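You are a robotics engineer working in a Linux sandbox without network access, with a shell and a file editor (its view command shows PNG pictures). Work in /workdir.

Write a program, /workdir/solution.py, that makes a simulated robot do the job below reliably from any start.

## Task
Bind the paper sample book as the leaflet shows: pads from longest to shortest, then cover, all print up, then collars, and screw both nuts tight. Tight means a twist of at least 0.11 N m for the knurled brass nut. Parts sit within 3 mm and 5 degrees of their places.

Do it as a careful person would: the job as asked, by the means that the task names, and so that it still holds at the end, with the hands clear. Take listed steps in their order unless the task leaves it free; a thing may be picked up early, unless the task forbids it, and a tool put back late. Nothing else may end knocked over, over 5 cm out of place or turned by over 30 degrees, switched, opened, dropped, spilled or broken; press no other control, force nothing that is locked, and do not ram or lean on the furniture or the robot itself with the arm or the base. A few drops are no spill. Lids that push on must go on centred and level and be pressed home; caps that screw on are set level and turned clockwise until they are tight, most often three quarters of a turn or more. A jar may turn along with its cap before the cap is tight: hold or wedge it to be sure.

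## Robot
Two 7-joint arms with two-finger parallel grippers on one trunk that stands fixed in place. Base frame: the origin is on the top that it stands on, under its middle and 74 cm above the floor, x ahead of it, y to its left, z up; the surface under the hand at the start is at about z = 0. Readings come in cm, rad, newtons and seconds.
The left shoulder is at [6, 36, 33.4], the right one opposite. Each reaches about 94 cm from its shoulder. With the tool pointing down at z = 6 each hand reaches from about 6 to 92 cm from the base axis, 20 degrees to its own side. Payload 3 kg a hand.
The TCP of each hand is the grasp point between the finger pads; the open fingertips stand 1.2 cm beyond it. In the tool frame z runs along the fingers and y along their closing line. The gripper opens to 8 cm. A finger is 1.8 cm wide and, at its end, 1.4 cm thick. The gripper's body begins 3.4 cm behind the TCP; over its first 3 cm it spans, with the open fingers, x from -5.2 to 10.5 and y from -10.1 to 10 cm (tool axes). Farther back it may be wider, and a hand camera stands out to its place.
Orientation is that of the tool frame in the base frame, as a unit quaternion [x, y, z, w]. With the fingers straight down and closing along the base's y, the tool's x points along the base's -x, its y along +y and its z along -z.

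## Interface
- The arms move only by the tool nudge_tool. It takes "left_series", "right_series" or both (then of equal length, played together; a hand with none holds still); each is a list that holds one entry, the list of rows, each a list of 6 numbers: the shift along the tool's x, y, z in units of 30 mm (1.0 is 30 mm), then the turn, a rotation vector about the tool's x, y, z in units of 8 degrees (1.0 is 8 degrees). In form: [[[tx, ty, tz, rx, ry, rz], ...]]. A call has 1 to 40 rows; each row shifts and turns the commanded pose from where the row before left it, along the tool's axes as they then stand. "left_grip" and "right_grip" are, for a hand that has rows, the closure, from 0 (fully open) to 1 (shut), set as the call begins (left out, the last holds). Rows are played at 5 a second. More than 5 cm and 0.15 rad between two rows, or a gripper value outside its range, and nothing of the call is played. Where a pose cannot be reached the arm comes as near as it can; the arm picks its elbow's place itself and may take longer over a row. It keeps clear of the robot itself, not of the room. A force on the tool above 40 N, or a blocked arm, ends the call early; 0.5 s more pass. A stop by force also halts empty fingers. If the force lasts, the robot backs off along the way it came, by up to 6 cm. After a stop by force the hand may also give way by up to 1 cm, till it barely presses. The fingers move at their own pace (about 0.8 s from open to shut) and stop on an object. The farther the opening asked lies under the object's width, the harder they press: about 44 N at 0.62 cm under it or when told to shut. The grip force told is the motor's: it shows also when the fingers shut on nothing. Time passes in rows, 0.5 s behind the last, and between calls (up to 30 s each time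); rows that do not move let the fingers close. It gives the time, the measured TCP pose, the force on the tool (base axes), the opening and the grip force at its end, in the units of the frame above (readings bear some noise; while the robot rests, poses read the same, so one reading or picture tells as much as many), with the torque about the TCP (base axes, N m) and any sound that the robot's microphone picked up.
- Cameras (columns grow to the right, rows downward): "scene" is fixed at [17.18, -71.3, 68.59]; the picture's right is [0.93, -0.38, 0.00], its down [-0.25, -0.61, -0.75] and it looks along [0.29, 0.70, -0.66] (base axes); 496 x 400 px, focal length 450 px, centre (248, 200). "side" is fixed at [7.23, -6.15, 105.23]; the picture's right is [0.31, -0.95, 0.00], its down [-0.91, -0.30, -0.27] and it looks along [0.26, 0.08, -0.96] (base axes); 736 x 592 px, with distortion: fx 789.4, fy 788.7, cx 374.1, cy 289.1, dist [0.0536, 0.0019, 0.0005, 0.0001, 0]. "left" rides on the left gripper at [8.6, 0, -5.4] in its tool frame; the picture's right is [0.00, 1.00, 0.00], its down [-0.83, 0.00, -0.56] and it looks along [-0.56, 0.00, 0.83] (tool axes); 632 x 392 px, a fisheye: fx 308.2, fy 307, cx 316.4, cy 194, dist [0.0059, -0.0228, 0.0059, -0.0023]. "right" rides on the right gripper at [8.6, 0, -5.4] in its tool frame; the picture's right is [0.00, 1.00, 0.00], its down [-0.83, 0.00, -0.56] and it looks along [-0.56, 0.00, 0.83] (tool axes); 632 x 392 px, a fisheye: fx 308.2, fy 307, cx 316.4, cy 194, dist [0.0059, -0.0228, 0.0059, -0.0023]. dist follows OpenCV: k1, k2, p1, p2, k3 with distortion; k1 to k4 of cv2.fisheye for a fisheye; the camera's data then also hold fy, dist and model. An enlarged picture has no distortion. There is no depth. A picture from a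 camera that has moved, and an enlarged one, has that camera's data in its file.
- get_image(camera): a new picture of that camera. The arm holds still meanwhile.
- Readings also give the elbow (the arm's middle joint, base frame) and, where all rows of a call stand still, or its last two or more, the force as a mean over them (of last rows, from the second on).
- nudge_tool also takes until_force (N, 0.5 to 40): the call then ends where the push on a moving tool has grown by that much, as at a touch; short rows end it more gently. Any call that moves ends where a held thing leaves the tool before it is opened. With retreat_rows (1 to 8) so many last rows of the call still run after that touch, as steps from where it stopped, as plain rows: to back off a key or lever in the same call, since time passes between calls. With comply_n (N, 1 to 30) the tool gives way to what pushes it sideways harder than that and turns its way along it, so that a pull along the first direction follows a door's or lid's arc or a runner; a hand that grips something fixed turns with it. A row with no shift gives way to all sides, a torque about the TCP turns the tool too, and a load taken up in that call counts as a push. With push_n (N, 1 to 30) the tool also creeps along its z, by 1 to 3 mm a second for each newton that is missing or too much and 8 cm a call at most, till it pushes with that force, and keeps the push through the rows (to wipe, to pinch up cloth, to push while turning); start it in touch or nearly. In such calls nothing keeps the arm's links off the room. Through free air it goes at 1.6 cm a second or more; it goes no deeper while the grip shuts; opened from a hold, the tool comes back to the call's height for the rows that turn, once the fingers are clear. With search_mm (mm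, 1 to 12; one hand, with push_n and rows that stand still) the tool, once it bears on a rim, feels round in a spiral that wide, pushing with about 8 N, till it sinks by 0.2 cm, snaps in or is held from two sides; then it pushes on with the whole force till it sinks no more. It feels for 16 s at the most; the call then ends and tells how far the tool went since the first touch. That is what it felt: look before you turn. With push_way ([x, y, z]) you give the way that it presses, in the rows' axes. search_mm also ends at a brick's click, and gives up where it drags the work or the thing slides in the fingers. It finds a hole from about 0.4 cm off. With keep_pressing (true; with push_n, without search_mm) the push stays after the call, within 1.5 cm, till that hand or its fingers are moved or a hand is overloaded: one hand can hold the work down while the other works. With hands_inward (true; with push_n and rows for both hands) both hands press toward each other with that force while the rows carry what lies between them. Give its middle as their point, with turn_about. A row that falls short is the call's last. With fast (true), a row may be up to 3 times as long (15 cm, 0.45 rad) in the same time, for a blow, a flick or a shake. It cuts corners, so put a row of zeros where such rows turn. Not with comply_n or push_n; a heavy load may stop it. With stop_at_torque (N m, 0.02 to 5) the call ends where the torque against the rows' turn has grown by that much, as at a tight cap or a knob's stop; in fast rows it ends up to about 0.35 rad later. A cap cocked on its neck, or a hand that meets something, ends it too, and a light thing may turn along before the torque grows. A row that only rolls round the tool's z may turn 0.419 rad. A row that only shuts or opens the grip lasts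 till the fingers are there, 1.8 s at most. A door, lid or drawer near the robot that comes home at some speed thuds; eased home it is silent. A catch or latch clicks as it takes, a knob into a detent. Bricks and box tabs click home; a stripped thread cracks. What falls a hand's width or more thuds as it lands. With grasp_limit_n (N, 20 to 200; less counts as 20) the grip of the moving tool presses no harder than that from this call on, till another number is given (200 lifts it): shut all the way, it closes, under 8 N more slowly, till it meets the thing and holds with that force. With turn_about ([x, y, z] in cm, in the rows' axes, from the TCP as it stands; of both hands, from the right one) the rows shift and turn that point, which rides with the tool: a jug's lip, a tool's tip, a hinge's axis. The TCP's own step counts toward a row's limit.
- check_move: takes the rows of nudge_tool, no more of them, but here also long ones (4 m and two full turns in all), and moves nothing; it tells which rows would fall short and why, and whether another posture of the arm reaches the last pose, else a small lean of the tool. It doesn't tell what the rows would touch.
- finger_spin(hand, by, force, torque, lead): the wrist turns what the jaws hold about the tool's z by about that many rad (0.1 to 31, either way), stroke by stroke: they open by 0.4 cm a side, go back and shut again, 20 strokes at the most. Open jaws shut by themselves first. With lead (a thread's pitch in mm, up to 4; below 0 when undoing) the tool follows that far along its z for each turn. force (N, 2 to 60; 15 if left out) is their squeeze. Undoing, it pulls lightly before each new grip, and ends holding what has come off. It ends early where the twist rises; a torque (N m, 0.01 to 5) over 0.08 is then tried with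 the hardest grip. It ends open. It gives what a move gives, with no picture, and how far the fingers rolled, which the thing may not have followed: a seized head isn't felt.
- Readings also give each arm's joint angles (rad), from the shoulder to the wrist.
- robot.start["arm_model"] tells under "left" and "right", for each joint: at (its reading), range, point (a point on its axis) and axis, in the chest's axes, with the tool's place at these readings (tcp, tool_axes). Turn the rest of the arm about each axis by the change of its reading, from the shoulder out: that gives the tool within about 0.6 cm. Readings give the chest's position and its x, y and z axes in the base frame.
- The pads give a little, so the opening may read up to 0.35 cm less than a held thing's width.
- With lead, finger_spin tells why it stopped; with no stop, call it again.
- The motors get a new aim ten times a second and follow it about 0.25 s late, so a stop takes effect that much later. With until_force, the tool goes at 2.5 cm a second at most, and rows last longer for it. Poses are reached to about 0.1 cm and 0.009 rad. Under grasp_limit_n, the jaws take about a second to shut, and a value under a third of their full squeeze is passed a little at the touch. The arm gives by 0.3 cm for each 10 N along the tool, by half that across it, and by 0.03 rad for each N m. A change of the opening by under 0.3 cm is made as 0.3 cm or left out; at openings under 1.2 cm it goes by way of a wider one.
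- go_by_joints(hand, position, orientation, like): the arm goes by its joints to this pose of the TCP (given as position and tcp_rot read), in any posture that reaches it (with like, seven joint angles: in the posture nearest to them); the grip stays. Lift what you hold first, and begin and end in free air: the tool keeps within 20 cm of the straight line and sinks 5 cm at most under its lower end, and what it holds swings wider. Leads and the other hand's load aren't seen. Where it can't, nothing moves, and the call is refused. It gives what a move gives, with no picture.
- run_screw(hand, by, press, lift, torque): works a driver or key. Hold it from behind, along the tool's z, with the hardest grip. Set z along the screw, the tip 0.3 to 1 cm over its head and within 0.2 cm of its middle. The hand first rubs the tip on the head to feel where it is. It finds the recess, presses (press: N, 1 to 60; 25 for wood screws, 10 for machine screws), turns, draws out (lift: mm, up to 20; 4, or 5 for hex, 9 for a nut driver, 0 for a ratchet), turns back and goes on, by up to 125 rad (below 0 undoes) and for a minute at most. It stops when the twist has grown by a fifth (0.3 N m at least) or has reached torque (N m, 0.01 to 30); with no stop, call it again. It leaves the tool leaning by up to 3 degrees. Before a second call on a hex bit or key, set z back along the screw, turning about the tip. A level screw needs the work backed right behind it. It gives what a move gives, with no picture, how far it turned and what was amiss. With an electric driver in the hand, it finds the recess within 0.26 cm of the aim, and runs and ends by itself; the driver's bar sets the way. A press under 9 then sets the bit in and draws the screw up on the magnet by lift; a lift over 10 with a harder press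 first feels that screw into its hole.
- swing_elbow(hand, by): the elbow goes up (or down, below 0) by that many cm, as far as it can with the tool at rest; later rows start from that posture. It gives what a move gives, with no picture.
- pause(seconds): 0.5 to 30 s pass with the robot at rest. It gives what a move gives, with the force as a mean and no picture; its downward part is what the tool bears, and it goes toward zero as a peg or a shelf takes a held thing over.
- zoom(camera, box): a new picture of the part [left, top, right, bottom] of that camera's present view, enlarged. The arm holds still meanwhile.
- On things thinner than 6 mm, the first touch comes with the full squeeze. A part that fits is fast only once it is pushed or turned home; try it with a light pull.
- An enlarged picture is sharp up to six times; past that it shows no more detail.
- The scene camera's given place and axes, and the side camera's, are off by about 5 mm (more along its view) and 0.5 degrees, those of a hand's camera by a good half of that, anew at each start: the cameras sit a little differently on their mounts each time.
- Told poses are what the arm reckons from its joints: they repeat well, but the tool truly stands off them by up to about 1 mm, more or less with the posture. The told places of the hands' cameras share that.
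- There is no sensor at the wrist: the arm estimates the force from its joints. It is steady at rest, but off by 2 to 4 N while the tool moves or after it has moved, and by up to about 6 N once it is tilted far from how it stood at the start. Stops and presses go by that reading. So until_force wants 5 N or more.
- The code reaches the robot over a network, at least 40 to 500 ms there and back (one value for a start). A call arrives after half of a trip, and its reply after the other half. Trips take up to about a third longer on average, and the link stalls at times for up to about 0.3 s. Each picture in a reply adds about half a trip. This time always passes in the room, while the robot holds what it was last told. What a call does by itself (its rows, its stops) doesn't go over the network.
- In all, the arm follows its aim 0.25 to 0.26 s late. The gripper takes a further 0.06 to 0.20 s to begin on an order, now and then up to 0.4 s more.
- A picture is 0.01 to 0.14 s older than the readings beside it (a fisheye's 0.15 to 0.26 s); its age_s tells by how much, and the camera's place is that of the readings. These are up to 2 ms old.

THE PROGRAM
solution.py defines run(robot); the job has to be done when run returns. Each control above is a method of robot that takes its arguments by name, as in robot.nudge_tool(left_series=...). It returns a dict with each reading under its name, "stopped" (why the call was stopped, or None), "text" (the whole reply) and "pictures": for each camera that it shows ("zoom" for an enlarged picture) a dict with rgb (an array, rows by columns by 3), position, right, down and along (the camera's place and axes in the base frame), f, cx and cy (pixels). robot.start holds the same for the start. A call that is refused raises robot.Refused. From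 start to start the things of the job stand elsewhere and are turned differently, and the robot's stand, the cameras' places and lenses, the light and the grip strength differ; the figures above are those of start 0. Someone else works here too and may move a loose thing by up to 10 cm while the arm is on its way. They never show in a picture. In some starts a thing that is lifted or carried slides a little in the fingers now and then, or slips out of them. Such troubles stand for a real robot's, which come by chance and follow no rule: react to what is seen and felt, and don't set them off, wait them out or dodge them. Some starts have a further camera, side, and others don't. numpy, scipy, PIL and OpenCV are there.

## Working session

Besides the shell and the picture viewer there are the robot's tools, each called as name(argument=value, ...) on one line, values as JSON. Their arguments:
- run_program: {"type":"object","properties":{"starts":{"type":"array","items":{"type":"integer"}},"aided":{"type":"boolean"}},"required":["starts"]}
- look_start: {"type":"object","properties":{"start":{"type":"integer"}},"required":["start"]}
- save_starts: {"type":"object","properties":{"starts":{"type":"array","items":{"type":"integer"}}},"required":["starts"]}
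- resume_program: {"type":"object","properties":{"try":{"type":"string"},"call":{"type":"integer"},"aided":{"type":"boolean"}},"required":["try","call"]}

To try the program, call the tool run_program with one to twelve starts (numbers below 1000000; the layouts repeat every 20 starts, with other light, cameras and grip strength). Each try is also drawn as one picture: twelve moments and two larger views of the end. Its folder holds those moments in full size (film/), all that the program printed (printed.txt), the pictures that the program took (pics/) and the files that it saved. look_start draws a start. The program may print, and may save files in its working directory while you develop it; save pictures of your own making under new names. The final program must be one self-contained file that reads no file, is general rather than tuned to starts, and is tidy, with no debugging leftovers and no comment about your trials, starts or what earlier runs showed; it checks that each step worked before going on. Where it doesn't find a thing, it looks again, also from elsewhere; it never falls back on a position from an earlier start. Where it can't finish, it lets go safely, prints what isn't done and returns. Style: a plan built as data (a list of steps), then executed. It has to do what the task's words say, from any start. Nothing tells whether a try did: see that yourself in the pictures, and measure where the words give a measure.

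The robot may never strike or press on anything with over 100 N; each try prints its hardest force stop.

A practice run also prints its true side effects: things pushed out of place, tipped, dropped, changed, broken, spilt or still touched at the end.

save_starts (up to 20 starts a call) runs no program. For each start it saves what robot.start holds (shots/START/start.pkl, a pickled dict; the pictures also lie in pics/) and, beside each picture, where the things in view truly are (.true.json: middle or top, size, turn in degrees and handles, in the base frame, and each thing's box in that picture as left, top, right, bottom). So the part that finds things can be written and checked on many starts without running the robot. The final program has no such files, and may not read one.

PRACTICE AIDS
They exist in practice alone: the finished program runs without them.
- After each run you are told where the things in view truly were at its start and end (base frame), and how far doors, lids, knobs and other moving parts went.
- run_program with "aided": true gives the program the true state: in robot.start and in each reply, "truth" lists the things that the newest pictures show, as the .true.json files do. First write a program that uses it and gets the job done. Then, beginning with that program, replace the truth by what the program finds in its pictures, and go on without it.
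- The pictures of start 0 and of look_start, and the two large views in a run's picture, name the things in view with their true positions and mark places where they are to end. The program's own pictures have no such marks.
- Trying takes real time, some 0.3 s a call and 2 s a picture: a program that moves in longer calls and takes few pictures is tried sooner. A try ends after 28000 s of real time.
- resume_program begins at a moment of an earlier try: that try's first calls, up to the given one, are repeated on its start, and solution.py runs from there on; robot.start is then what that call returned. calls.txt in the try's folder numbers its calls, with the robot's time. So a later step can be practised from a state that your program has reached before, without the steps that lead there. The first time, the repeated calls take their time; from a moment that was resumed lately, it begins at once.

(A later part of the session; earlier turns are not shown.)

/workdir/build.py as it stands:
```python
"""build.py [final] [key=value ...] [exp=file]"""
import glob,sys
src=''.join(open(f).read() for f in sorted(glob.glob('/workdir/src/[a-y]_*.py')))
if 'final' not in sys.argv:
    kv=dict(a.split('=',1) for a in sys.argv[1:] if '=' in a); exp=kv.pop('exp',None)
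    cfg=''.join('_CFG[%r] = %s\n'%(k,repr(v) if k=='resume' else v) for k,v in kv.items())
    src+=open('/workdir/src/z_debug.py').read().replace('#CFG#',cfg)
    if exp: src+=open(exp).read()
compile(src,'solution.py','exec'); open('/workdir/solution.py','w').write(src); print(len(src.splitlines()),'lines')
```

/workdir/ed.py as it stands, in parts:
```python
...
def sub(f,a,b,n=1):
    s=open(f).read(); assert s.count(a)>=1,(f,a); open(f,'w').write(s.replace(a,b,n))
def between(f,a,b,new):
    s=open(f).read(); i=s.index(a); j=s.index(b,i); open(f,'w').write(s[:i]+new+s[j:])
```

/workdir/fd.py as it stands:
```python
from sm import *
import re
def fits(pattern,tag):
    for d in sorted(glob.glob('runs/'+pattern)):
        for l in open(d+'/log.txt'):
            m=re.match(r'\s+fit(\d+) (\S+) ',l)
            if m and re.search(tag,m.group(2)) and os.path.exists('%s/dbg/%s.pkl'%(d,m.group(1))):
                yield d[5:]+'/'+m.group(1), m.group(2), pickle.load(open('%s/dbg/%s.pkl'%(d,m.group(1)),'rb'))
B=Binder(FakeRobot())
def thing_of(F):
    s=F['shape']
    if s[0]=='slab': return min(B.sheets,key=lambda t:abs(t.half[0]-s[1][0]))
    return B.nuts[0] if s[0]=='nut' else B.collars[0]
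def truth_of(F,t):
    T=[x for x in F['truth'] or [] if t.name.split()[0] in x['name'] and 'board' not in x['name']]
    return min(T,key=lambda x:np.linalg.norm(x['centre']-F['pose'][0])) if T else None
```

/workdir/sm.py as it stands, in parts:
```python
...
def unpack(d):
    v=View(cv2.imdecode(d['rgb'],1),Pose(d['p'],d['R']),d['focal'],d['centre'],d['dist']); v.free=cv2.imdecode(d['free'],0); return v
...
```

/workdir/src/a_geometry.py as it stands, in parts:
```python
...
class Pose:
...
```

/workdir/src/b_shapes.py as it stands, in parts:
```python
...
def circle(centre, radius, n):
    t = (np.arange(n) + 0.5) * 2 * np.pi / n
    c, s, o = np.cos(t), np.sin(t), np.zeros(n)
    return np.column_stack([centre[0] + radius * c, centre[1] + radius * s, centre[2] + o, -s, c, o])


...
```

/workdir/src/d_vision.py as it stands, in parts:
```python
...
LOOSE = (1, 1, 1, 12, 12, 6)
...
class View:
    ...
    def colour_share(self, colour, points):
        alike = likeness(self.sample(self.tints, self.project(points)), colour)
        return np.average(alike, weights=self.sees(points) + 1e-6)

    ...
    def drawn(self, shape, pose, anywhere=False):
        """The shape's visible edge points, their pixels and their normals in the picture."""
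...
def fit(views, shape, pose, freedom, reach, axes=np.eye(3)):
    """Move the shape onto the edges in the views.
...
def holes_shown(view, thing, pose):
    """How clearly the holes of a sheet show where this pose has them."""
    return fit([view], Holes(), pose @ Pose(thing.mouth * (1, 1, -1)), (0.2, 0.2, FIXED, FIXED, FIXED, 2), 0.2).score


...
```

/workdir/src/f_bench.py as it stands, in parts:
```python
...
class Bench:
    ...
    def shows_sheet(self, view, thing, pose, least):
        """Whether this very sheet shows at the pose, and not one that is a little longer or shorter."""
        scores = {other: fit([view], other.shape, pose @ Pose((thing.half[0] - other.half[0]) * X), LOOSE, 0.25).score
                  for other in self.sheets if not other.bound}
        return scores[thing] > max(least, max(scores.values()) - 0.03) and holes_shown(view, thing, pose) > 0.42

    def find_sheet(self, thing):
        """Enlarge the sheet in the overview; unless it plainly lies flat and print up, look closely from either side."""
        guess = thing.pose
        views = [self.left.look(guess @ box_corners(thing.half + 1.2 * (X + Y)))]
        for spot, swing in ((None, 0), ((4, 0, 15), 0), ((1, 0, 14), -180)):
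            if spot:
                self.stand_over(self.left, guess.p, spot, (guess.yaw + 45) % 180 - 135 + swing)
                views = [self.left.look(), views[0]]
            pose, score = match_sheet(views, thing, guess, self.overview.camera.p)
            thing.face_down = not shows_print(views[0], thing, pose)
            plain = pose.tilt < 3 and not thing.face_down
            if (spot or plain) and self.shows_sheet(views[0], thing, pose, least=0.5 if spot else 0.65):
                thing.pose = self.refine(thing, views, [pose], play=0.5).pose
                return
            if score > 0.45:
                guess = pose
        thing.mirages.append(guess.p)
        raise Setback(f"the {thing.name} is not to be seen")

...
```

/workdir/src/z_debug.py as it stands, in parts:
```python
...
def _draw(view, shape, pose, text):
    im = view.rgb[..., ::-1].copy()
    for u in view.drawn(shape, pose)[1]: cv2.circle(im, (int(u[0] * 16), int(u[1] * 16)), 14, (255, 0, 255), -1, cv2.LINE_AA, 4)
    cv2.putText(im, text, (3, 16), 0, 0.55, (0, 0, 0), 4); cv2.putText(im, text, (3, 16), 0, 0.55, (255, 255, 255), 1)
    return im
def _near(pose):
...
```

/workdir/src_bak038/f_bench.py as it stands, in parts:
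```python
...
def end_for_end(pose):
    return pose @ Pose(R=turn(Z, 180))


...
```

View /tmp/a.jpg

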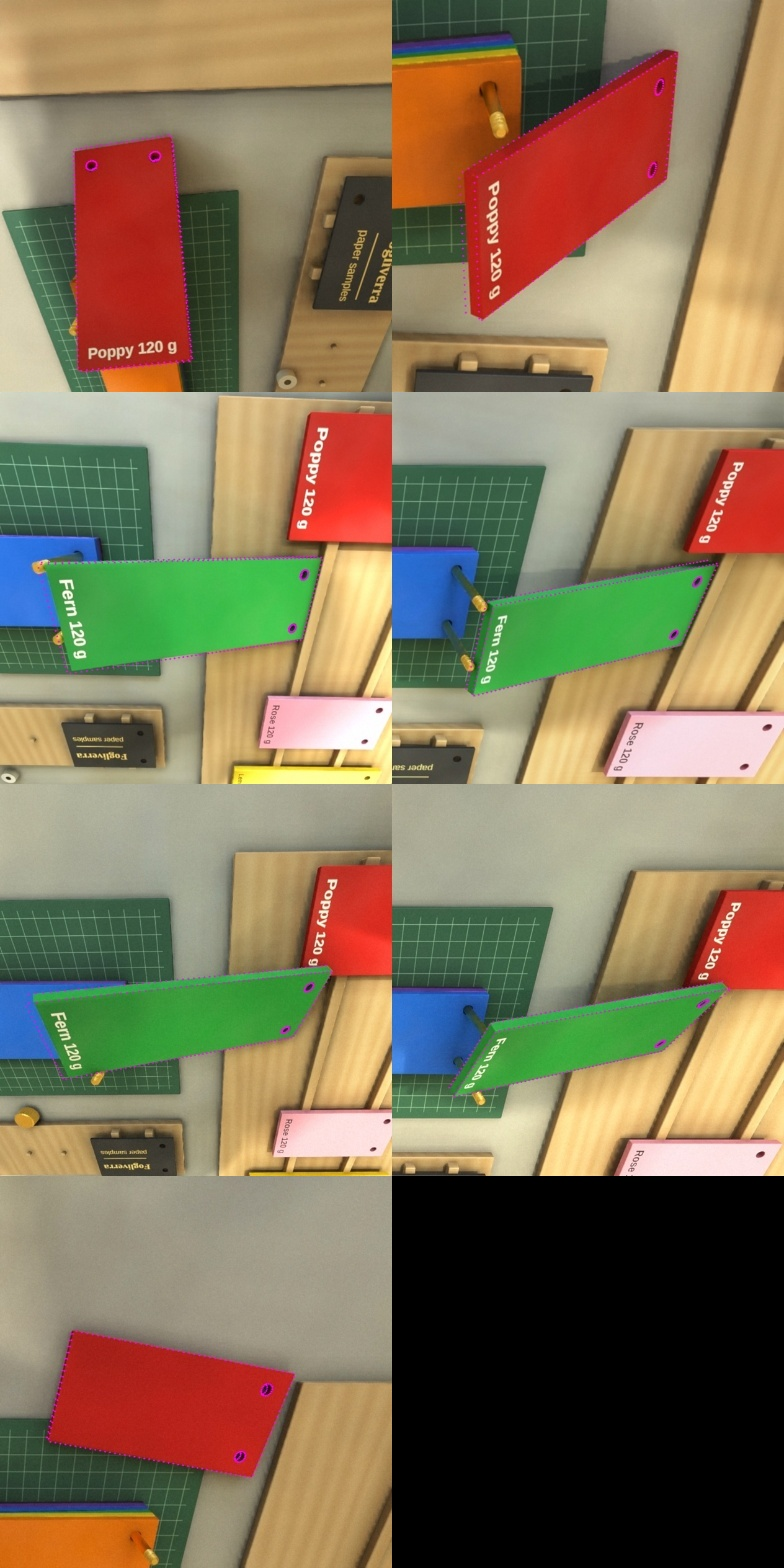

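```bash
cd /workdir && python3 - <<'EOF'
from ed import *
between(f,'    def shows_sheet(','    def find_sheet(','''    def shows_sheet(self, view, thing, pose, least):
        """Whether this very sheet shows at the pose; its length and its colour tell it from the others."""
        scores = {other: fit([view], other.shape, pose @ Pose((thing.half[0] - other.half[0]) * X), LOOSE, 0.25).score
                  for other in self.sheets if not other.bound}
        face = pose @ (0.8 * thing.grid)
        likeliest_sheet = max(scores, key=lambda other: scores[other] + 0.3 * view.colour_share(other.colour, face))
        return likeliest_sheet is thing and scores[thing] > least and holes_shown(view, thing, pose) > 0.42

''')
EOF
cat ed.py; grep -n "def shows_sheet" -A12 src/f_bench.py; cat sm.py | head -20
cat > t59.py <<'EOF'
from fd import *
import sys
rows=[]
for name,tag,F in fits(sys.argv[1],'find_sheet'):
    if not tag.startswith(('match_sheet','find_sheet','sheet')): continue
    t=thing_of(F); T=truth_of(F,t)
    if not T: continue
    p=Pose(*F['pose'])
    if np.linalg.norm(p.p-T['centre'])>1.2 or F['score']<0.5: continue
    V=[unpack(v) for v in F['views']]
    if holes_shown(V[0],t,p)<holes_shown(V[0],t,end_for_end(p)): p=end_for_end(p)
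    i=B.sheets.index(t)
    sc=[fit([V[0]],o.shape,p@Pose((t.half[0]-o.half[0])*X),LOOSE,0.25).score for o in B.sheets[i:]]
    cs=[V[0].colour_share(o.colour,p@(0.8*t.grid)) for o in B.sheets[i:]]
    m=np.array(sc)+0.3*np.array(cs)
    margin=m[0]-m[1:].max() if len(m)>1 else 1
    rows.append((margin,name,t.name,len(V),T['tilt'],round(sc[0],2),round(cs[0],2)))
rows.sort()
print(len(rows))
for r in rows[:15]: print(r)
print('lowest scores',sorted(rows,key=lambda r:r[5])[:8])
EOF
python3 build.py >/dev/null; timeout 560 python3 t59.py '03[789]*'
```

```text
d,e,f,g='src/d_vision.py','src/e_hands.py','src/f_bench.py','src/g_job.py'
def sub(f,a,b,n=1):
    s=open(f).read(); assert s.count(a)>=1,(f,a); open(f,'w').write(s.replace(a,b,n))
def between(f,a,b,new):
    s=open(f).read(); i=s.index(a); j=s.index(b,i); open(f,'w').write(s[:i]+new+s[j:])
262:    def shows_sheet(self, view, thing, pose, least):
263-        """Whether this very sheet shows at the pose; its length and its colour tell it from the others."""
264-        scores = {other: fit([view], other.shape, pose @ Pose((thing.half[0] - other.half[0]) * X), LOOSE, 0.25).score
265-                  for other in self.sheets if not other.bound}
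266-        face = pose @ (0.8 * thing.grid)
267-        likeliest_sheet = max(scores, key=lambda other: scores[other] + 0.3 * view.colour_share(other.colour, face))
268-        return likeliest_sheet is thing and scores[thing] > least and holes_shown(view, thing, pose) > 0.42
269-
270-    def find_sheet(self, thing):
271-        """Enlarge the sheet in the overview; unless it plainly lies flat and print up, look closely from either side."""
272-        guess = thing.pose
273-        views = [self.left.look(guess @ box_corners(thing.half + 1.2 * (X + Y)))]
274-        for spot, swing in ((None, 0), ((4, 0, 15), 0), ((1, 0, 14), -180)):
from dev import *
def unpack(d):
    v=View(cv2.imdecode(d['rgb'],1),Pose(d['p'],d['R']),d['focal'],d['centre'],d['dist']); v.free=cv2.imdecode(d['free'],0); return v
def unplain(o): return Pose(o[1],o[2]) if o else None
class FakeRobot:
    Refused=Exception
    def __init__(s): s.start=load('shots/*/start.pkl')
def bench(D):
    b=Binder(FakeRobot())
    for t,(n,p) in zip(b.things,D['things']): t.pose=unplain(p)
    b.book=unplain(D['book']); b.overview=unpack(D['overview']); return b
RUNS=sorted(glob.glob('runs/*/small.pkl'))
def small(D): return [t for t in D['truth'] if 'nut' in t['name'] or 'collar' in t['name']]
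285
(np.float64(0.17038743774375176), '037_start73/049', 'blue pad', 2, 0, 0.58, np.float64(0.86))
(np.float64(0.1733295883250502), '037_start76/141', 'pink pad', 1, 3, 0.74, np.float64(0.43))
(np.float64(0.20921157289355996), '038_start76/108', 'pink pad', 1, 0, 0.86, np.float64(0.13))
(np.float64(0.21120877609483846), '037_start76/136', 'pink pad', 1, 0, 0.87, np.float64(0.12))
(np.float64(0.21655886802857727), '038_start76/118', 'pink pad', 2, 17, 0.8, np.float64(0.81))
(np.float64(0.22994633092340278), '039_start89/102', 'red pad', 1, 176, 0.66, np.float64(0.97))
(np.float64(0.24109198215675842), '039_start89/082', 'red pad', 1, 176, 0.67, np.float64(0.95))
(np.float64(0.24426798756006562), '039_start89/107', 'red pad', 1, 176, 0.66, np.float64(0.96))
(np.float64(0.24556275842960074), '039_start88/028', 'blue pad', 2, 13, 0.69, np.float64(0.67))
(np.float64(0.24636185236126817), '038_start75/012', 'purple pad', 1, 0, 0.78, np.float64(0.75))
(np.float64(0.24722940601999366), '039_start89/077', 'red pad', 1, 176, 0.68, np.float64(0.97))
(np.float64(0.25029343023814965), '039_start88/027', 'blue pad', 1, 13, 0.77, np.float64(0.76))
(np.float64(0.25226613831556277), '038_start76/076', 'orange pad', 2, 0, 0.78, np.float64(0.42))
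(np.float64(0.25355333586546336), '037_start79/028', 'purple pad', 2, 5, 0.56, np.float64(0.95))
(np.float64(0.25838108122571457), '039_start81/049', 'purple pad', 2, 178, 0.68, np.float64(0.89))
lowest scores [(np.float64(0.2841172930811039), '038_start79/020', 'purple pad', 2, 5, 0.52, np.float64(0.95)), (np.float64(0.25355333586546336), '037_start79/028', 'purple pad', 2, 5, 0.56, np.float64(0.95)), (np.float64(0.3045765333710101), '037_start71/024', 'purple pad', 2, 7, 0.57, np.float64(0.95)), (np.float64(0.34380936546097607), '038_start79/043', 'blue pad', 1, 12, 0.57, np.float64(0.93)), (np.float64(0.17038743774375176), '037_start73/049', 'blue pad', 2, 0, 0.58, np.float64(0.86)), (np.float64(0.28699292672376775), '038_start76/091', 'red pad', 1, 6, 0.6, np.float64(0.78)), (np.float64(0.2954097970863676), '037_start71/036', 'purple pad', 2, 7, 0.61, np.float64(0.96)), (np.float64(0.3281065206102908), '038_start76/097', 'red pad', 1, 6, 0.62, np.float64(0.8))]
```

```bash
cd /workdir && python3 build.py exp=exp/awk.py stop=10 limit=4000
```

```text
2081 lines
```

run_program(starts=[80,81,85,87,88,89], aided=true)

```text
start 80: the program ran to its end; ended at 164 s after 138 calls; force stops 0; side effects: none; picture: runs/040_start80/film.png
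truly, at the start (base frame, cm): back board with posts middle [29.5, 2.0, 3.9], turned -90.0 degrees; purple paper pad middle [32.2, 30.5, 1.9], turned -90.0 degrees; blue paper pad middle [40.8, -26.5, 1.9], turned -90.0 degrees; green paper pad middle [23.6, -26.5, 1.9], turned -90.0 degrees; yellow paper pad middle [49.4, 30.5, 1.9], turned -90.0 degrees; orange paper pad middle [49.4, -26.5, 1.9], turned -90.0 degrees; red paper pad middle [23.6, 30.5, 1.9], turned -90.0 degrees; pink paper pad middle [40.8, 30.5, 1.9], turned -90.0 degrees; white paper pad middle [32.2, -26.5, 1.9], turned -90.0 degrees; front cover middle [45.5, 11.7, 1.8], turned -86.0 degrees; steel collar middle [46.7, -6.5, 1.2], turned -113.0 degrees; steel collar middle [39.5, -5.0, 0.4], turned 124.0 degrees; knurled brass nut middle [49.3, -2.6, 1.5], turned -127.0 degrees; knurled brass nut middle [49.9, 1.1, 1.5], turned 22.0 degrees; sample book leaflet middle [62.6, 2.0, 13.3], turned -90.0 degrees; left pad board middle [36.5, 30.5, 0.8], turned -90.0 degrees
truly, at the end (base frame, cm): back board with posts middle [29.5, 2.0, 3.9], turned -90.0 degrees; purple paper pad middle [24.6, 4.9, 0.8], turned -90.0 degrees; blue paper pad middle [40.8, -26.5, 1.9], turned -90.0 degrees; green paper pad middle [23.6, -26.5, 1.9], turned -90.0 degrees; yellow paper pad middle [49.4, 30.5, 1.9], turned -90.0 degrees; orange paper pad middle [49.4, -26.5, 1.9], turned -90.0 degrees; red paper pad middle [23.6, 30.5, 1.9], turned -90.0 degrees; pink paper pad middle [40.8, 30.5, 1.9], turned -90.0 degrees; white paper pad middle [32.2, -26.5, 1.9], turned -90.0 degrees; front cover middle [45.5, 11.7, 1.8], turned -86.0 degrees; steel collar middle [46.7, -6.5, 1.2], turned -113.0 degrees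; steel collar middle [39.5, -5.0, 0.4], turned 124.0 degrees; knurled brass nut middle [49.3, -2.6, 1.5], turned -127.0 degrees; knurled brass nut middle [49.9, 1.1, 1.5], turned 22.0 degrees; teal t-shirt middle [43.4, -58.0, 3.0], its own corners (two of the hem, then the upper outer ends) [[35.6, -55.9, 0.2], [42.2, -60.9, 0.5], [42.1, -66.6, 0.1], [37.8, -49.1, 0.1]], the middle of its top edge [53.2, -60.5, 0.9], 18% lying open
put on the purple pad: the purple pad slipped out of the fingers
put on the purple pad: all the input array dimensions except for the concatenation axis must match exactly, but along dimension 0, the array at index 0 has size 392 and the array at index 1 has size 632
put on the purple pad: all the input array dimensions except for the concatenation axis must match exactly, but along dimension 0, the array at index 0 has size 392 and the array at index 1 has size 632
put on the purple pad: all the input array dimensions except for the concatenation axis must match exactly, but along dimension 0, the array at index 0 has size 392 and the array at index 1 has size 632
put on the purple pad: all the input array dimensions except for the concatenation axis must match exactly, but along dimension 0, the array at index 0 has size 392 and the array at index 1 has size 632
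put on the purple pad: all the input array dimensions except for the concatenation axis must match exactly, but along dimension 0, the array at index 0 has size 392 and the array at index 1 has size 632
put on the purple pad: all the input array dimensions except for the concatenation axis must match exactly, but along dimension 0, the array at index 0 has size 392 and the array at index 1 has size 632
put on the purple pad: all the input array dimensions except for the concatenation axis must match exactly, but along dimension 0, the array at index 0 has size 392 and the array at index 1 has size 632
Not done: put on the purple pad; put on the blue pad; put on the green pad; put on the yellow pad; put on the orange pad; put on the red pad; put on the pink pad; put on the white pad; put on the cover; put on the first collar; put on the second collar; put on the first nut; put on the second nut; run the first nut down; run the second nut down; tighten the first nut; tighten the second nut

start 81: the program ran to its end; ended at 229 s after 147 calls; force stops 0; side effects: none; picture: runs/040_start81/film.png
truly, at the start (base frame, cm): back board with posts middle [29.5, 2.0, 3.9], turned -90.0 degrees; purple paper pad middle [32.0, 29.0, 1.9], turned -89.0 degrees; blue paper pad middle [41.2, -27.9, 1.9], turned -89.0 degrees; green paper pad middle [24.0, -28.1, 1.9], turned -89.0 degrees; yellow paper pad middle [49.2, 29.1, 1.9], turned -89.0 degrees; orange paper pad middle [49.8, -27.9, 1.9], turned -89.0 degrees; red paper pad middle [23.4, 28.9, 1.9], turned -89.0 degrees; pink paper pad middle [40.6, 29.0, 1.9], turned -89.0 degrees; white paper pad middle [32.6, -28.0, 1.9], turned -89.0 degrees; front cover middle [44.0, 10.5, 1.8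], turned -90.0 degrees; steel collar middle [49.3, 14.6, 0.4], turned -59.0 degrees; steel collar middle [40.5, 0.5, 1.2], turned -143.0 degrees; knurled brass nut middle [38.8, -6.1, 0.7], turned 23.0 degrees; knurled brass nut middle [49.9, -13.3, 0.7], turned -116.0 degrees; sample book leaflet middle [62.7, 0.8, 13.3], turned -89.0 degrees; cover board middle [44.0, 2.0, 0.8], turned -90.0 degrees
truly, at the end (base frame, cm): back board with posts middle [29.5, 2.0, 3.9], turned -90.0 degrees; purple paper pad middle [24.8, 4.0, 0.8], turned -87.0 degrees; blue paper pad middle [41.2, -27.9, 1.9], turned -89.0 degrees; green paper pad middle [24.0, -28.1, 1.9], turned -89.0 degrees; yellow paper pad middle [49.2, 29.1, 1.9], turned -89.0 degrees; orange paper pad middle [49.8, -27.9, 1.9], turned -89.0 degrees; red paper pad middle [23.4, 28.9, 1.9], turned -89.0 degrees; pink paper pad middle [40.6, 29.0, 1.9], turned -89.0 degrees; white paper pad middle [32.6, -28.0, 1.9], turned -89.0 degrees; front cover middle [44.0, 10.5, 1.8], turned -90.0 degrees; steel collar middle [49.3, 14.6, 0.4], turned -59.0 degrees; steel collar middle [40.5, 0.5, 1.2], turned -143.0 degrees; knurled brass nut middle [38.8, -6.1, 0.7], turned 23.0 degrees; knurled brass nut middle [49.9, -13.3, 0.7], turned -116.0 degrees; teal t-shirt middle [43.3, -58.0, 3.0], its own corners (two of the hem, then the upper outer ends) [[35.6, -55.9, 0.2], [42.2, -60.9, 0.5], [42.1, -66.6, 0.1], [37.8, -49.1, 0.1]], the middle of its top edge [53.2, -60.5, 0.9], 18% lying open
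put on the purple pad: the purple pad slipped out of the fingers
put on the purple pad: all the input array dimensions except for the concatenation axis must match exactly, but along dimension 0, the array at index 0 has size 392 and the array at index 1 has size 632
put on the purple pad: all the input array dimensions except for the concatenation axis must match exactly, but along dimension 0, the array at index 0 has size 392 and the array at index 1 has size 632
put on the purple pad: all the input array dimensions except for the concatenation axis must match exactly, but along dimension 0, the array at index 0 has size 392 and the array at index 1 has size 632
put on the purple pad: all the input array dimensions except for the concatenation axis must match exactly, but along dimension 0, the array at index 0 has size 392 and the array at index 1 has size 632
put on the purple pad: all the input array dimensions except for the concatenation axis must match exactly, but along dimension 0, the array at index 0 has size 392 and the array at index 1 has size 632
put on the purple pad: all the input array dimensions except for the concatenation axis must match exactly, but along dimension 0, the array at index 0 has size 392 and the array at index 1 has size 632
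put on the purple pad: all the input array dimensions except for the concatenation axis must match exactly, but along dimension 0, the array at index 0 has size 392 and the array at index 1 has size 632
Not done: put on the purple pad; put on the blue pad; put on the green pad; put on the yellow pad; put on the orange pad; put on the red pad; put on the pink pad; put on the white pad; put on the cover; put on the first collar; put on the second collar; put on the first nut; put on the second nut; run the first nut down; run the second nut down; tighten the first nut; tighten the second nut

start 85: the program ran to its end; ended at 261 s after 171 calls; force stops 0; side effects: none; picture: runs/040_start85/film.png
truly, at the start (base frame, cm): back board with posts middle [29.8, -4.4, 3.9], turned -87.0 degrees; purple paper pad middle [32.2, 25.5, 1.9], turned -90.0 degrees; blue paper pad middle [40.8, -31.5, 1.9], turned -90.0 degrees; green paper pad middle [23.6, -31.5, 1.9], turned -90.0 degrees; yellow paper pad middle [49.4, 25.5, 1.9], turned -90.0 degrees; orange paper pad middle [49.4, -31.5, 1.9], turned -90.0 degrees; red paper pad middle [23.6, 25.5, 1.9], turned -90.0 degrees; pink paper pad middle [40.8, 25.5, 1.9], turned -90.0 degrees; white paper pad middle [32.2, -31.5, 1.9], turned -90.0 degrees; front cover middle [44.8, 6.1, 1.8], turned -93.0 degrees; steel collar middle [47.0, -9.2, 1.2], turned -62.0 degrees; steel collar middle [41.1, -5.0, 1.2], turned -103.0 degrees; knurled brass nut middle [40.8, -17.9, 0.7], turned 9.0 degrees; knurled brass nut middle [47.9, -17.6, 0.7], turned 100.0 degrees; sample book leaflet middle [62.6, -3.0, 13.3], turned -90.0 degrees; right pad board middle [36.5, -31.5, 0.8], turned -90.0 degrees
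truly, at the end (base frame, cm): back board with posts middle [29.9, -4.3, 3.9], turned -87.0 degrees; purple paper pad middle [29.9, -4.2, 1.0], turned -86.0 degrees; blue paper pad middle [25.4, -8.3, 1.2], turned -86.0 degrees; green paper pad middle [23.6, -31.5, 1.9], turned -90.0 degrees; yellow paper pad middle [49.4, 25.5, 1.9], turned -90.0 degrees; orange paper pad middle [49.4, -31.5, 1.9], turned -90.0 degrees; red paper pad middle [23.6, 25.5, 1.9], turned -90.0 degrees; pink paper pad middle [40.8, 25.5, 1.9], turned -90.0 degrees; white paper pad middle [32.2, -31.5, 1.9], turned -90.0 degrees; front cover middle [44.8, 6.1, 1.8], turned -93.0 degrees; steel collar middle [47.0, -9.2, 1.2], turned -62.0 degrees; steel collar middle [41.1, -5.0, 1.2], turned -103.0 degrees; knurled brass nut middle [40.8, -17.9, 0.7], turned 9.0 degrees; knurled brass nut middle [47.9, -17.6, 0.7], turned 100.0 degrees; teal t-shirt middle [43.4, -63.0, 3.0], its own corners (two of the hem, then the upper outer ends) [[35.6, -60.9, 0.2], [42.2, -65.9, 0.5], [42.1, -71.6, 0.1], [37.8, -54.1, 0.1]], the middle of its top edge [53.2, -65.5, 0.9], 18% lying open
put on the blue pad: the blue pad slipped out of the fingers
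put on the blue pad: all the input array dimensions except for the concatenation axis must match exactly, but along dimension 0, the array at index 0 has size 392 and the array at index 1 has size 632
put on the blue pad: all the input array dimensions except for the concatenation axis must match exactly, but along dimension 0, the array at index 0 has size 392 and the array at index 1 has size 632
put on the blue pad: all the input array dimensions except for the concatenation axis must match exactly, but along dimension 0, the array at index 0 has size 392 and the array at index 1 has size 632
put on the blue pad: all the input array dimensions except for the concatenation axis must match exactly, but along dimension 0, the array at index 0 has size 392 and the array at index 1 has size 632
put on the blue pad: all the input array dimensions except for the concatenation axis must match exactly, but along dimension 0, the array at index 0 has size 392 and the array at index 1 has size 632
put on the blue pad: all the input array dimensions except for the concatenation axis must match exactly, but along dimension 0, the array at index 0 has size 392 and the array at index 1 has size 632
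put on the blue pad: all the input array dimensions except for the concatenation axis must match exactly, but along dimension 0, the array at index 0 has size 392 and the array at index 1 has size 632
Not done: put on the blue pad; put on the green pad; put on the yellow pad; put on the orange pad; put on the red pad; put on the pink pad; put on the white pad; put on the cover; put on the first collar; put on the second collar; put on the first nut; put on the second nut; run the first nut down; run the second nut down; tighten the first nut; tighten the second nut

start 87: the program ran to its end; ended at 219 s after 136 calls; force stops 0; side effects: none; picture: runs/040_start87/film.png
truly, at the start (base frame, cm): back board with posts middle [29.5, 2.0, 3.9], turned -90.0 degrees; purple paper pad middle [32.2, 30.5, 1.9], turned -90.0 degrees; blue paper pad middle [40.8, -26.5, 1.9], turned -90.0 degrees; green paper pad middle [23.6, -26.5, 1.9], turned -90.0 degrees; yellow paper pad middle [49.4, 30.5, 1.9], turned -90.0 degrees; orange paper pad middle [49.4, -26.5, 1.9], turned -90.0 degrees; red paper pad middle [23.6, 30.5, 1.9], turned -90.0 degrees; pink paper pad middle [40.8, 30.5, 1.9], turned -90.0 degrees; white paper pad middle [32.2, -26.5, 1.9], turned -90.0 degrees; front cover middle [44.0, 10.5, 1.8], turned -90.0 degrees; steel collar middle [49.8, -2.1, 0.4], turned 172.0 degrees; steel collar middle [40.4, -4.1, 1.2], turned 21.0 degrees; knurled brass nut middle [47.3, -10.5, 1.5], turned 164.0 degrees; knurled brass nut middle [39.0, -12.5, 0.7], turned -130.0 degrees; sample book leaflet middle [62.6, 2.0, 13.3], turned -90.0 degrees; cover board middle [44.0, 2.0, 0.8], turned -90.0 degrees
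truly, at the end (base frame, cm): back board with posts middle [29.3, 2.0, 3.9], turned -88.0 degrees; purple paper pad middle [33.5, 4.7, 0.9], turned -94.0 degrees; blue paper pad middle [40.8, -26.5, 1.9], turned -90.0 degrees; green paper pad middle [23.6, -26.5, 1.9], turned -90.0 degrees; yellow paper pad middle [49.4, 30.5, 1.9], turned -90.0 degrees; orange paper pad middle [49.4, -26.5, 1.9], turned -90.0 degrees; red paper pad middle [23.6, 30.5, 1.9], turned -90.0 degrees; pink paper pad middle [40.8, 30.5, 1.9], turned -90.0 degrees; white paper pad middle [32.2, -26.5, 1.9], turned -90.0 degrees; front cover middle [44.0, 10.5, 1.8], turned -90.0 degrees; steel collar middle [49.8, -2.1, 0.4], turned 172.0 degrees; steel collar middle [40.4, -4.1, 1.2], turned 21.0 degrees; knurled brass nut middle [47.3, -10.5, 1.5], turned 164.0 degrees; knurled brass nut middle [39.0, -12.5, 0.7], turned -130.0 degrees; teal t-shirt middle [43.4, -58.0, 3.0], its own corners (two of the hem, then the upper outer ends) [[35.6, -55.9, 0.2], [42.2, -60.9, 0.5], [42.1, -66.6, 0.1], [37.8, -49.1, 0.1]], the middle of its top edge [53.2, -60.5, 0.9], 18% lying open
put on the purple pad: the purple pad slipped out of the fingers
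put on the purple pad: all the input array dimensions except for the concatenation axis must match exactly, but along dimension 0, the array at index 0 has size 392 and the array at index 1 has size 632
put on the purple pad: all the input array dimensions except for the concatenation axis must match exactly, but along dimension 0, the array at index 0 has size 392 and the array at index 1 has size 632
put on the purple pad: all the input array dimensions except for the concatenation axis must match exactly, but along dimension 0, the array at index 0 has size 392 and the array at index 1 has size 632
put on the purple pad: all the input array dimensions except for the concatenation axis must match exactly, but along dimension 0, the array at index 0 has size 392 and the array at index 1 has size 632
put on the purple pad: all the input array dimensions except for the concatenation axis must match exactly, but along dimension 0, the array at index 0 has size 392 and the array at index 1 has size 632
put on the purple pad: all the input array dimensions except for the concatenation axis must match exactly, but along dimension 0, the array at index 0 has size 392 and the array at index 1 has size 632
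put on the purple pad: all the input array dimensions except for the concatenation axis must match exactly, but along dimension 0, the array at index 0 has size 392 and the array at index 1 has size 632
Not done: put on the purple pad; put on the blue pad; put on the green pad; put on the yellow pad; put on the orange pad; put on the red pad; put on the pink pad; put on the white pad; put on the cover; put on the first collar; put on the second collar; put on the first nut; put on the second nut; run the first nut down; run the second nut down; tighten the first nut; tighten the second nut

start 88: the program ran to its end; ended at 327 s after 185 calls; force stops 0; side effects: none; picture: runs/040_start88/film.png
truly, at the start (base frame, cm): back board with posts middle [29.5, 2.0, 3.9], turned -90.0 degrees; purple paper pad middle [32.2, 30.5, 1.9], turned -90.0 degrees; blue paper pad middle [40.8, -26.5, 1.9], turned -90.0 degrees; green paper pad middle [23.6, -26.5, 1.9], turned -90.0 degrees; yellow paper pad middle [49.4, 30.5, 1.9], turned -90.0 degrees; orange paper pad middle [49.4, -26.5, 1.9], turned -90.0 degrees; red paper pad middle [23.6, 30.5, 1.9], turned -90.0 degrees; pink paper pad middle [40.8, 30.5, 1.9], turned -90.0 degrees; white paper pad middle [32.2, -26.5, 1.9], turned -90.0 degrees; front cover middle [44.0, 10.5, 1.8], turned -90.0 degrees; steel collar middle [47.1, -10.8, 1.2], turned -109.0 degrees; steel collar middle [49.6, 7.9, 0.4], turned -107.0 degrees; knurled brass nut middle [39.2, 0.2, 0.7], turned 68.0 degrees; knurled brass nut middle [38.9, -11.8, 0.7], turned -88.0 degrees; sample book leaflet middle [62.6, 2.0, 13.3], turned -90.0 degrees; left pad board middle [36.5, 30.5, 0.8], turned -90.0 degrees
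truly, at the end (base frame, cm): back board with posts middle [29.5, 2.1, 3.9], turned -90.0 degrees; purple paper pad middle [29.6, 2.3, 1.0], turned -90.0 degrees; blue paper pad middle [33.1, 3.4, 4.5], turned -91.0 degrees; green paper pad middle [23.6, -26.5, 1.9], turned -90.0 degrees; yellow paper pad middle [49.4, 30.5, 1.9], turned -90.0 degrees; orange paper pad middle [49.4, -26.5, 1.9], turned -90.0 degrees; red paper pad middle [23.6, 30.5, 1.9], turned -90.0 degrees; pink paper pad middle [40.8, 30.5, 1.9], turned -90.0 degrees; white paper pad middle [32.2, -26.5, 1.9], turned -90.0 degrees; front cover middle [44.0, 10.5, 1.8], turned -90.0 degrees; steel collar middle [47.1, -10.8, 1.2], turned -109.0 degrees; steel collar middle [49.6, 7.9, 0.4], turned -107.0 degrees; knurled brass nut middle [39.2, 0.2, 0.7], turned 68.0 degrees; knurled brass nut middle [38.9, -11.8, 0.7], turned -88.0 degrees; teal t-shirt middle [43.4, -58.0, 3.0], its own corners (two of the hem, then the upper outer ends) [[35.6, -55.9, 0.2], [42.2, -60.9, 0.5], [42.1, -66.6, 0.1], [37.8, -49.1, 0.1]], the middle of its top edge [53.2, -60.5, 0.9], 18% lying open
put on the blue pad: the blue pad slipped out of the fingers
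put on the blue pad: all the input array dimensions except for the concatenation axis must match exactly, but along dimension 0, the array at index 0 has size 392 and the array at index 1 has size 632
put on the blue pad: all the input array dimensions except for the concatenation axis must match exactly, but along dimension 0, the array at index 0 has size 392 and the array at index 1 has size 632
put on the blue pad: all the input array dimensions except for the concatenation axis must match exactly, but along dimension 0, the array at index 0 has size 392 and the array at index 1 has size 632
put on the blue pad: all the input array dimensions except for the concatenation axis must match exactly, but along dimension 0, the array at index 0 has size 392 and the array at index 1 has size 632
put on the blue pad: all the input array dimensions except for the concatenation axis must match exactly, but along dimension 0, the array at index 0 has size 392 and the array at index 1 has size 632
put on the blue pad: all the input array dimensions except for the concatenation axis must match exactly, but along dimension 0, the array at index 0 has size 392 and the array at index 1 has size 632
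put on the blue pad: all the input array dimensions except for the concatenation axis must match exactly, but along dimension 0, the array at index 0 has size 392 and the array at index 1 has size 632
Not done: put on the blue pad; put on the green pad; put on the yellow pad; put on the orange pad; put on the red pad; put on the pink pad; put on the white pad; put on the cover; put on the first collar; put on the second collar; put on the first nut; put on the second nut; run the first nut down; run the second nut down; tighten the first nut; tighten the second nut

start 89: the program ran to its end; ended at 425 s after 249 calls; force stops 0; side effects: none; picture: runs/040_start89/film.png
truly, at the start (base frame, cm): back board with posts middle [29.5, 2.0, 3.9], turned -90.0 degrees; purple paper pad middle [32.2, 30.5, 1.9], turned -90.0 degrees; blue paper pad middle [40.8, -26.5, 1.9], turned -90.0 degrees; green paper pad middle [23.6, -26.5, 1.9], turned -90.0 degrees; yellow paper pad middle [49.4, 30.5, 1.9], turned -90.0 degrees; orange paper pad middle [49.4, -26.5, 1.9], turned -90.0 degrees; red paper pad middle [23.6, 30.5, 1.9], turned -90.0 degrees; pink paper pad middle [40.8, 30.5, 1.9], turned -90.0 degrees; white paper pad middle [32.2, -26.5, 1.9], turned -90.0 degrees; front cover middle [45.2, 10.3, 1.8], turned -90.0 degrees; steel collar middle [38.4, -11.1, 0.4], turned -98.0 degrees; steel collar middle [46.6, -5.4, 1.2], turned 165.0 degrees; knurled brass nut middle [39.6, 1.5, 0.7], turned 142.0 degrees; knurled brass nut middle [48.5, -2.0, 1.5], turned 17.0 degrees; sample book leaflet middle [62.6, 2.0, 13.3], turned -90.0 degrees; cover board middle [45.2, 1.8, 0.8], turned -90.0 degrees
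truly, at the end (base frame, cm): back board with posts middle [29.6, 2.1, 3.9], turned -90.0 degrees; purple paper pad middle [29.6, 2.3, 1.0], turned -90.0 degrees; blue paper pad middle [29.6, 3.0, 1.6], turned -90.0 degrees; green paper pad middle [29.6, 3.7, 2.2], turned -90.0 degrees; yellow paper pad middle [29.7, 14.1, 5.6], turned -90.0 degrees; orange paper pad middle [49.4, -26.5, 1.9], turned -90.0 degrees; red paper pad middle [23.6, 30.5, 1.9], turned -90.0 degrees; pink paper pad middle [40.8, 30.5, 1.9], turned -90.0 degrees; white paper pad middle [32.2, -26.5, 1.9], turned -90.0 degrees; front cover middle [45.2, 10.3, 1.8], turned -90.0 degrees; steel collar middle [38.4, -11.1, 0.4], turned -98.0 degrees; steel collar middle [46.6, -5.4, 1.2], turned 165.0 degrees; knurled brass nut middle [39.6, 1.5, 0.7], turned 142.0 degrees; knurled brass nut middle [48.5, -2.0, 1.5], turned 17.0 degrees; teal t-shirt middle [43.4, -58.0, 3.0], its own corners (two of the hem, then the upper outer ends) [[35.6, -55.9, 0.2], [42.2, -60.9, 0.5], [42.1, -66.6, 0.1], [37.8, -49.1, 0.1]], the middle of its top edge [53.2, -60.5, 0.9], 18% lying open
put on the yellow pad: the yellow pad slipped out of the fingers
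put on the yellow pad: all the input array dimensions except for the concatenation axis must match exactly, but along dimension 0, the array at index 0 has size 392 and the array at index 1 has size 632
put on the yellow pad: all the input array dimensions except for the concatenation axis must match exactly, but along dimension 0, the array at index 0 has size 392 and the array at index 1 has size 632
put on the yellow pad: all the input array dimensions except for the concatenation axis must match exactly, but along dimension 0, the array at index 0 has size 392 and the array at index 1 has size 632
put on the yellow pad: all the input array dimensions except for the concatenation axis must match exactly, but along dimension 0, the array at index 0 has size 392 and the array at index 1 has size 632
put on the yellow pad: all the input array dimensions except for the concatenation axis must match exactly, but along dimension 0, the array at index 0 has size 392 and the array at index 1 has size 632
put on the yellow pad: all the input array dimensions except for the concatenation axis must match exactly, but along dimension 0, the array at index 0 has size 392 and the array at index 1 has size 632
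put on the yellow pad: all the input array dimensions except for the concatenation axis must match exactly, but along dimension 0, the array at index 0 has size 392 and the array at index 1 has size 632
Not done: put on the yellow pad; put on the orange pad; put on the red pad; put on the pink pad; put on the white pad; put on the cover; put on the first collar; put on the second collar; put on the first nut; put on the second nut; run the first nut down; run the second nut down; tighten the first nut; tighten the second nut
```

```bash
cd /workdir && grep -A22 "SETBACK CRASH" runs/040_start80/log.txt | head -24 | tail -7 | cut -c1-160; python3 - <<'EOF'
from ed import *
sub('src/z_debug.py',"""    im = view.rgb[..., ::-1].copy()
    for u in view.drawn(shape, pose)[1]: cv2.circle(im, (int(u[0] * 16), int(u[1] * 16)), 14, (255, 0, 255), -1, cv2.LINE_AA, 4)
""","""    im = view.rgb[..., ::-1].copy()
    for u in view.drawn(shape, pose)[1]: cv2.circle(im, (int(u[0] * 16), int(u[1] * 16)), 14, (255, 0, 255), -1, cv2.LINE_AA, 4)
    im = cv2.resize(im, (round(im.shape[1] * 392 / im.shape[0]), 392), interpolation=cv2.INTER_AREA)
""")
EOF
python3 build.py exp=exp/awk.py stop=10 limit=4000; rm -rf runs/040_start*/pics runs/040_start*/dbg; df -h . | tail -1
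```

```text
    return _nx.concatenate(arrs, 1, dtype=dtype, casting=casting)
           ~~~~~~~~~~~~~~~^^^^^^^^^^^^^^^^^^^^^^^^^^^^^^^^^^^^^^^
ValueError: all the input array dimensions except for the concatenation axis must match exactly, but along dimension 0, the array at index 0 has size 392 and th

  #77 l travel<return_to<survey t116.2 r249 [23.92 0.05 30.05] y-0 p0 o1.48/0 F[1 -2 -2] M[0.19 0.05 -0.06]    [0.47 -0.49 0.61 2.57 0.33 1.02 0.84]
  #78 l open<survey<add_sheet t117.0 r249 [23.94 0.04 30.05] y-0 p0 o1.48/0 F[1 -1 -2] M[0.17 0.03 -0.05]    
--
2082 lines
/dev/vda        252G  9.1G   73G  12% /
```

run_program(starts=[81,89], aided=true)

```text
start 81: the program ran to its end; ended at 1775 s after 751 calls; force stops 0; side effects: none; picture: runs/041_start81/film.png
truly, at the start (base frame, cm): back board with posts middle [29.5, 2.0, 3.9], turned -90.0 degrees; purple paper pad middle [32.0, 29.0, 1.9], turned -89.0 degrees; blue paper pad middle [41.2, -27.9, 1.9], turned -89.0 degrees; green paper pad middle [24.0, -28.1, 1.9], turned -89.0 degrees; yellow paper pad middle [49.2, 29.1, 1.9], turned -89.0 degrees; orange paper pad middle [49.8, -27.9, 1.9], turned -89.0 degrees; red paper pad middle [23.4, 28.9, 1.9], turned -89.0 degrees; pink paper pad middle [40.6, 29.0, 1.9], turned -89.0 degrees; white paper pad middle [32.6, -28.0, 1.9], turned -89.0 degrees; front cover middle [44.0, 10.5, 1.8], turned -90.0 degrees; steel collar middle [49.3, 14.6, 0.4], turned -59.0 degrees; steel collar middle [40.5, 0.5, 1.2], turned -143.0 degrees; knurled brass nut middle [38.8, -6.1, 0.7], turned 23.0 degrees; knurled brass nut middle [49.9, -13.3, 0.7], turned -116.0 degrees; sample book leaflet middle [62.7, 0.8, 13.3], turned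 -89.0 degrees; cover board middle [44.0, 2.0, 0.8], turned -90.0 degrees
truly, at the end (base frame, cm): back board with posts middle [29.8, 3.8, 3.9], turned -86.0 degrees; purple paper pad middle [29.8, 4.0, 1.0], turned -86.0 degrees; blue paper pad middle [29.7, 4.7, 1.6], turned -86.0 degrees; green paper pad middle [29.6, 5.4, 2.2], turned -86.0 degrees; yellow paper pad middle [29.7, 6.1, 2.8], turned -86.0 degrees; orange paper pad middle [29.6, 6.8, 3.4], turned -86.0 degrees; red paper pad middle [32.1, 29.0, 1.9], turned -90.0 degrees; pink paper pad middle [40.6, 29.1, 1.9], turned -89.0 degrees; white paper pad middle [32.6, -28.0, 1.9], turned -89.0 degrees; front cover middle [44.4, 10.5, 1.8], turned -91.0 degrees; steel collar middle [49.3, 14.6, 0.4], turned -59.0 degrees; steel collar middle [43.2, -1.4, 1.2], turned -146.0 degrees; knurled brass nut middle [39.2, -5.9, 0.7], turned 21.0 degrees; knurled brass nut middle [49.9, -13.3, 0.7], turned -116.0 degrees; teal t-shirt middle [43.3, -58.0, 3.0], its own corners (two of the hem, then the upper outer ends) [[35.6, -55.9, 0.2], [42.2, -60.9, 0.5], [42.1, -66.6, 0.1], [37.8, -49.1, 0.1]], the middle of its top edge [53.2, -60.5, 0.9], 18% lying open
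put on the purple pad: the purple pad slipped out of the fingers
put on the green pad: the green pad slipped out of the fingers
put on the green pad: the green pad is not to be seen
put on the red pad: the red pad slipped out of the fingers
put on the red pad: the red pad cannot be taken the right way round
put on the red pad: the fingers landed on something beside the red pad
put on the red pad: the left hand did not get through: it fell short
put on the red pad: the left hand did not get through: it fell short
put on the red pad: the left hand did not get through: it fell short
put on the red pad: the left hand did not get through: it fell short
put on the red pad: the red pad cannot be taken the right way round
Not done: put on the red pad; put on the pink pad; put on the white pad; put on the cover; put on the first collar; put on the second collar; put on the first nut; put on the second nut; run the first nut down; run the second nut down; tighten the first nut; tighten the second nut

start 89: the program ran to its end; ended at 2877 s after 1129 calls; force stops 0; side effects: none; picture: runs/041_start89/film.png
truly, at the start (base frame, cm): back board with posts middle [29.5, 2.0, 3.9], turned -90.0 degrees; purple paper pad middle [32.2, 30.5, 1.9], turned -90.0 degrees; blue paper pad middle [40.8, -26.5, 1.9], turned -90.0 degrees; green paper pad middle [23.6, -26.5, 1.9], turned -90.0 degrees; yellow paper pad middle [49.4, 30.5, 1.9], turned -90.0 degrees; orange paper pad middle [49.4, -26.5, 1.9], turned -90.0 degrees; red paper pad middle [23.6, 30.5, 1.9], turned -90.0 degrees; pink paper pad middle [40.8, 30.5, 1.9], turned -90.0 degrees; white paper pad middle [32.2, -26.5, 1.9], turned -90.0 degrees; front cover middle [45.2, 10.3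, 1.8], turned -90.0 degrees; steel collar middle [38.4, -11.1, 0.4], turned -98.0 degrees; steel collar middle [46.6, -5.4, 1.2], turned 165.0 degrees; knurled brass nut middle [39.6, 1.5, 0.7], turned 142.0 degrees; knurled brass nut middle [48.5, -2.0, 1.5], turned 17.0 degrees; sample book leaflet middle [62.6, 2.0, 13.3], turned -90.0 degrees; cover board middle [45.2, 1.8, 0.8], turned -90.0 degrees
truly, at the end (base frame, cm): back board with posts middle [29.4, 2.0, 3.9], turned -90.0 degrees; purple paper pad middle [29.1, 2.2, 1.0], turned -92.0 degrees; blue paper pad middle [29.1, 2.9, 1.6], turned -92.0 degrees; green paper pad middle [33.1, -6.7, 1.6], turned -93.0 degrees; yellow paper pad middle [49.4, 30.5, 1.9], turned -90.0 degrees; orange paper pad middle [49.4, -26.5, 1.9], turned -90.0 degrees; red paper pad middle [23.6, 30.5, 1.9], turned -90.0 degrees; pink paper pad middle [40.8, 30.5, 1.9], turned -90.0 degrees; white paper pad middle [32.2, -26.5, 1.9], turned -90.0 degrees; front cover middle [45.2, 10.3, 1.8], turned -90.0 degrees; steel collar middle [38.4, -11.1, 0.4], turned -98.0 degrees; steel collar middle [46.6, -5.4, 1.2], turned 165.0 degrees; knurled brass nut middle [39.6, 1.5, 0.7], turned 142.0 degrees; knurled brass nut middle [48.5, -2.0, 1.5], turned 17.0 degrees; teal t-shirt middle [43.4, -58.0, 3.0], its own corners (two of the hem, then the upper outer ends) [[35.6, -55.9, 0.2], [42.2, -60.9, 0.5], [42.1, -66.6, 0.1], [37.8, -49.1, 0.1]], the middle of its top edge [53.2, -60.5, 0.9], 18% lying open
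put on the purple pad: the purple pad slipped out of the fingers
put on the blue pad: the blue pad slipped out of the fingers
put on the green pad: the green pad slipped out of the fingers
put on the green pad: the green pad cannot be taken the right way round
put on the green pad: the green pad cannot be taken the right way round
put on the green pad: the green pad cannot be taken the right way round
put on the green pad: the green pad cannot be taken the right way round
put on the green pad: the green pad cannot be taken the right way round
put on the green pad: the green pad cannot be taken the right way round
put on the green pad: the green pad cannot be taken the right way round
Not done: put on the green pad; put on the yellow pad; put on the orange pad; put on the red pad; put on the pink pad; put on the white pad; put on the cover; put on the first collar; put on the second collar; put on the first nut; put on the second nut; run the first nut down; run the second nut down; tighten the first nut; tighten the second nut
```

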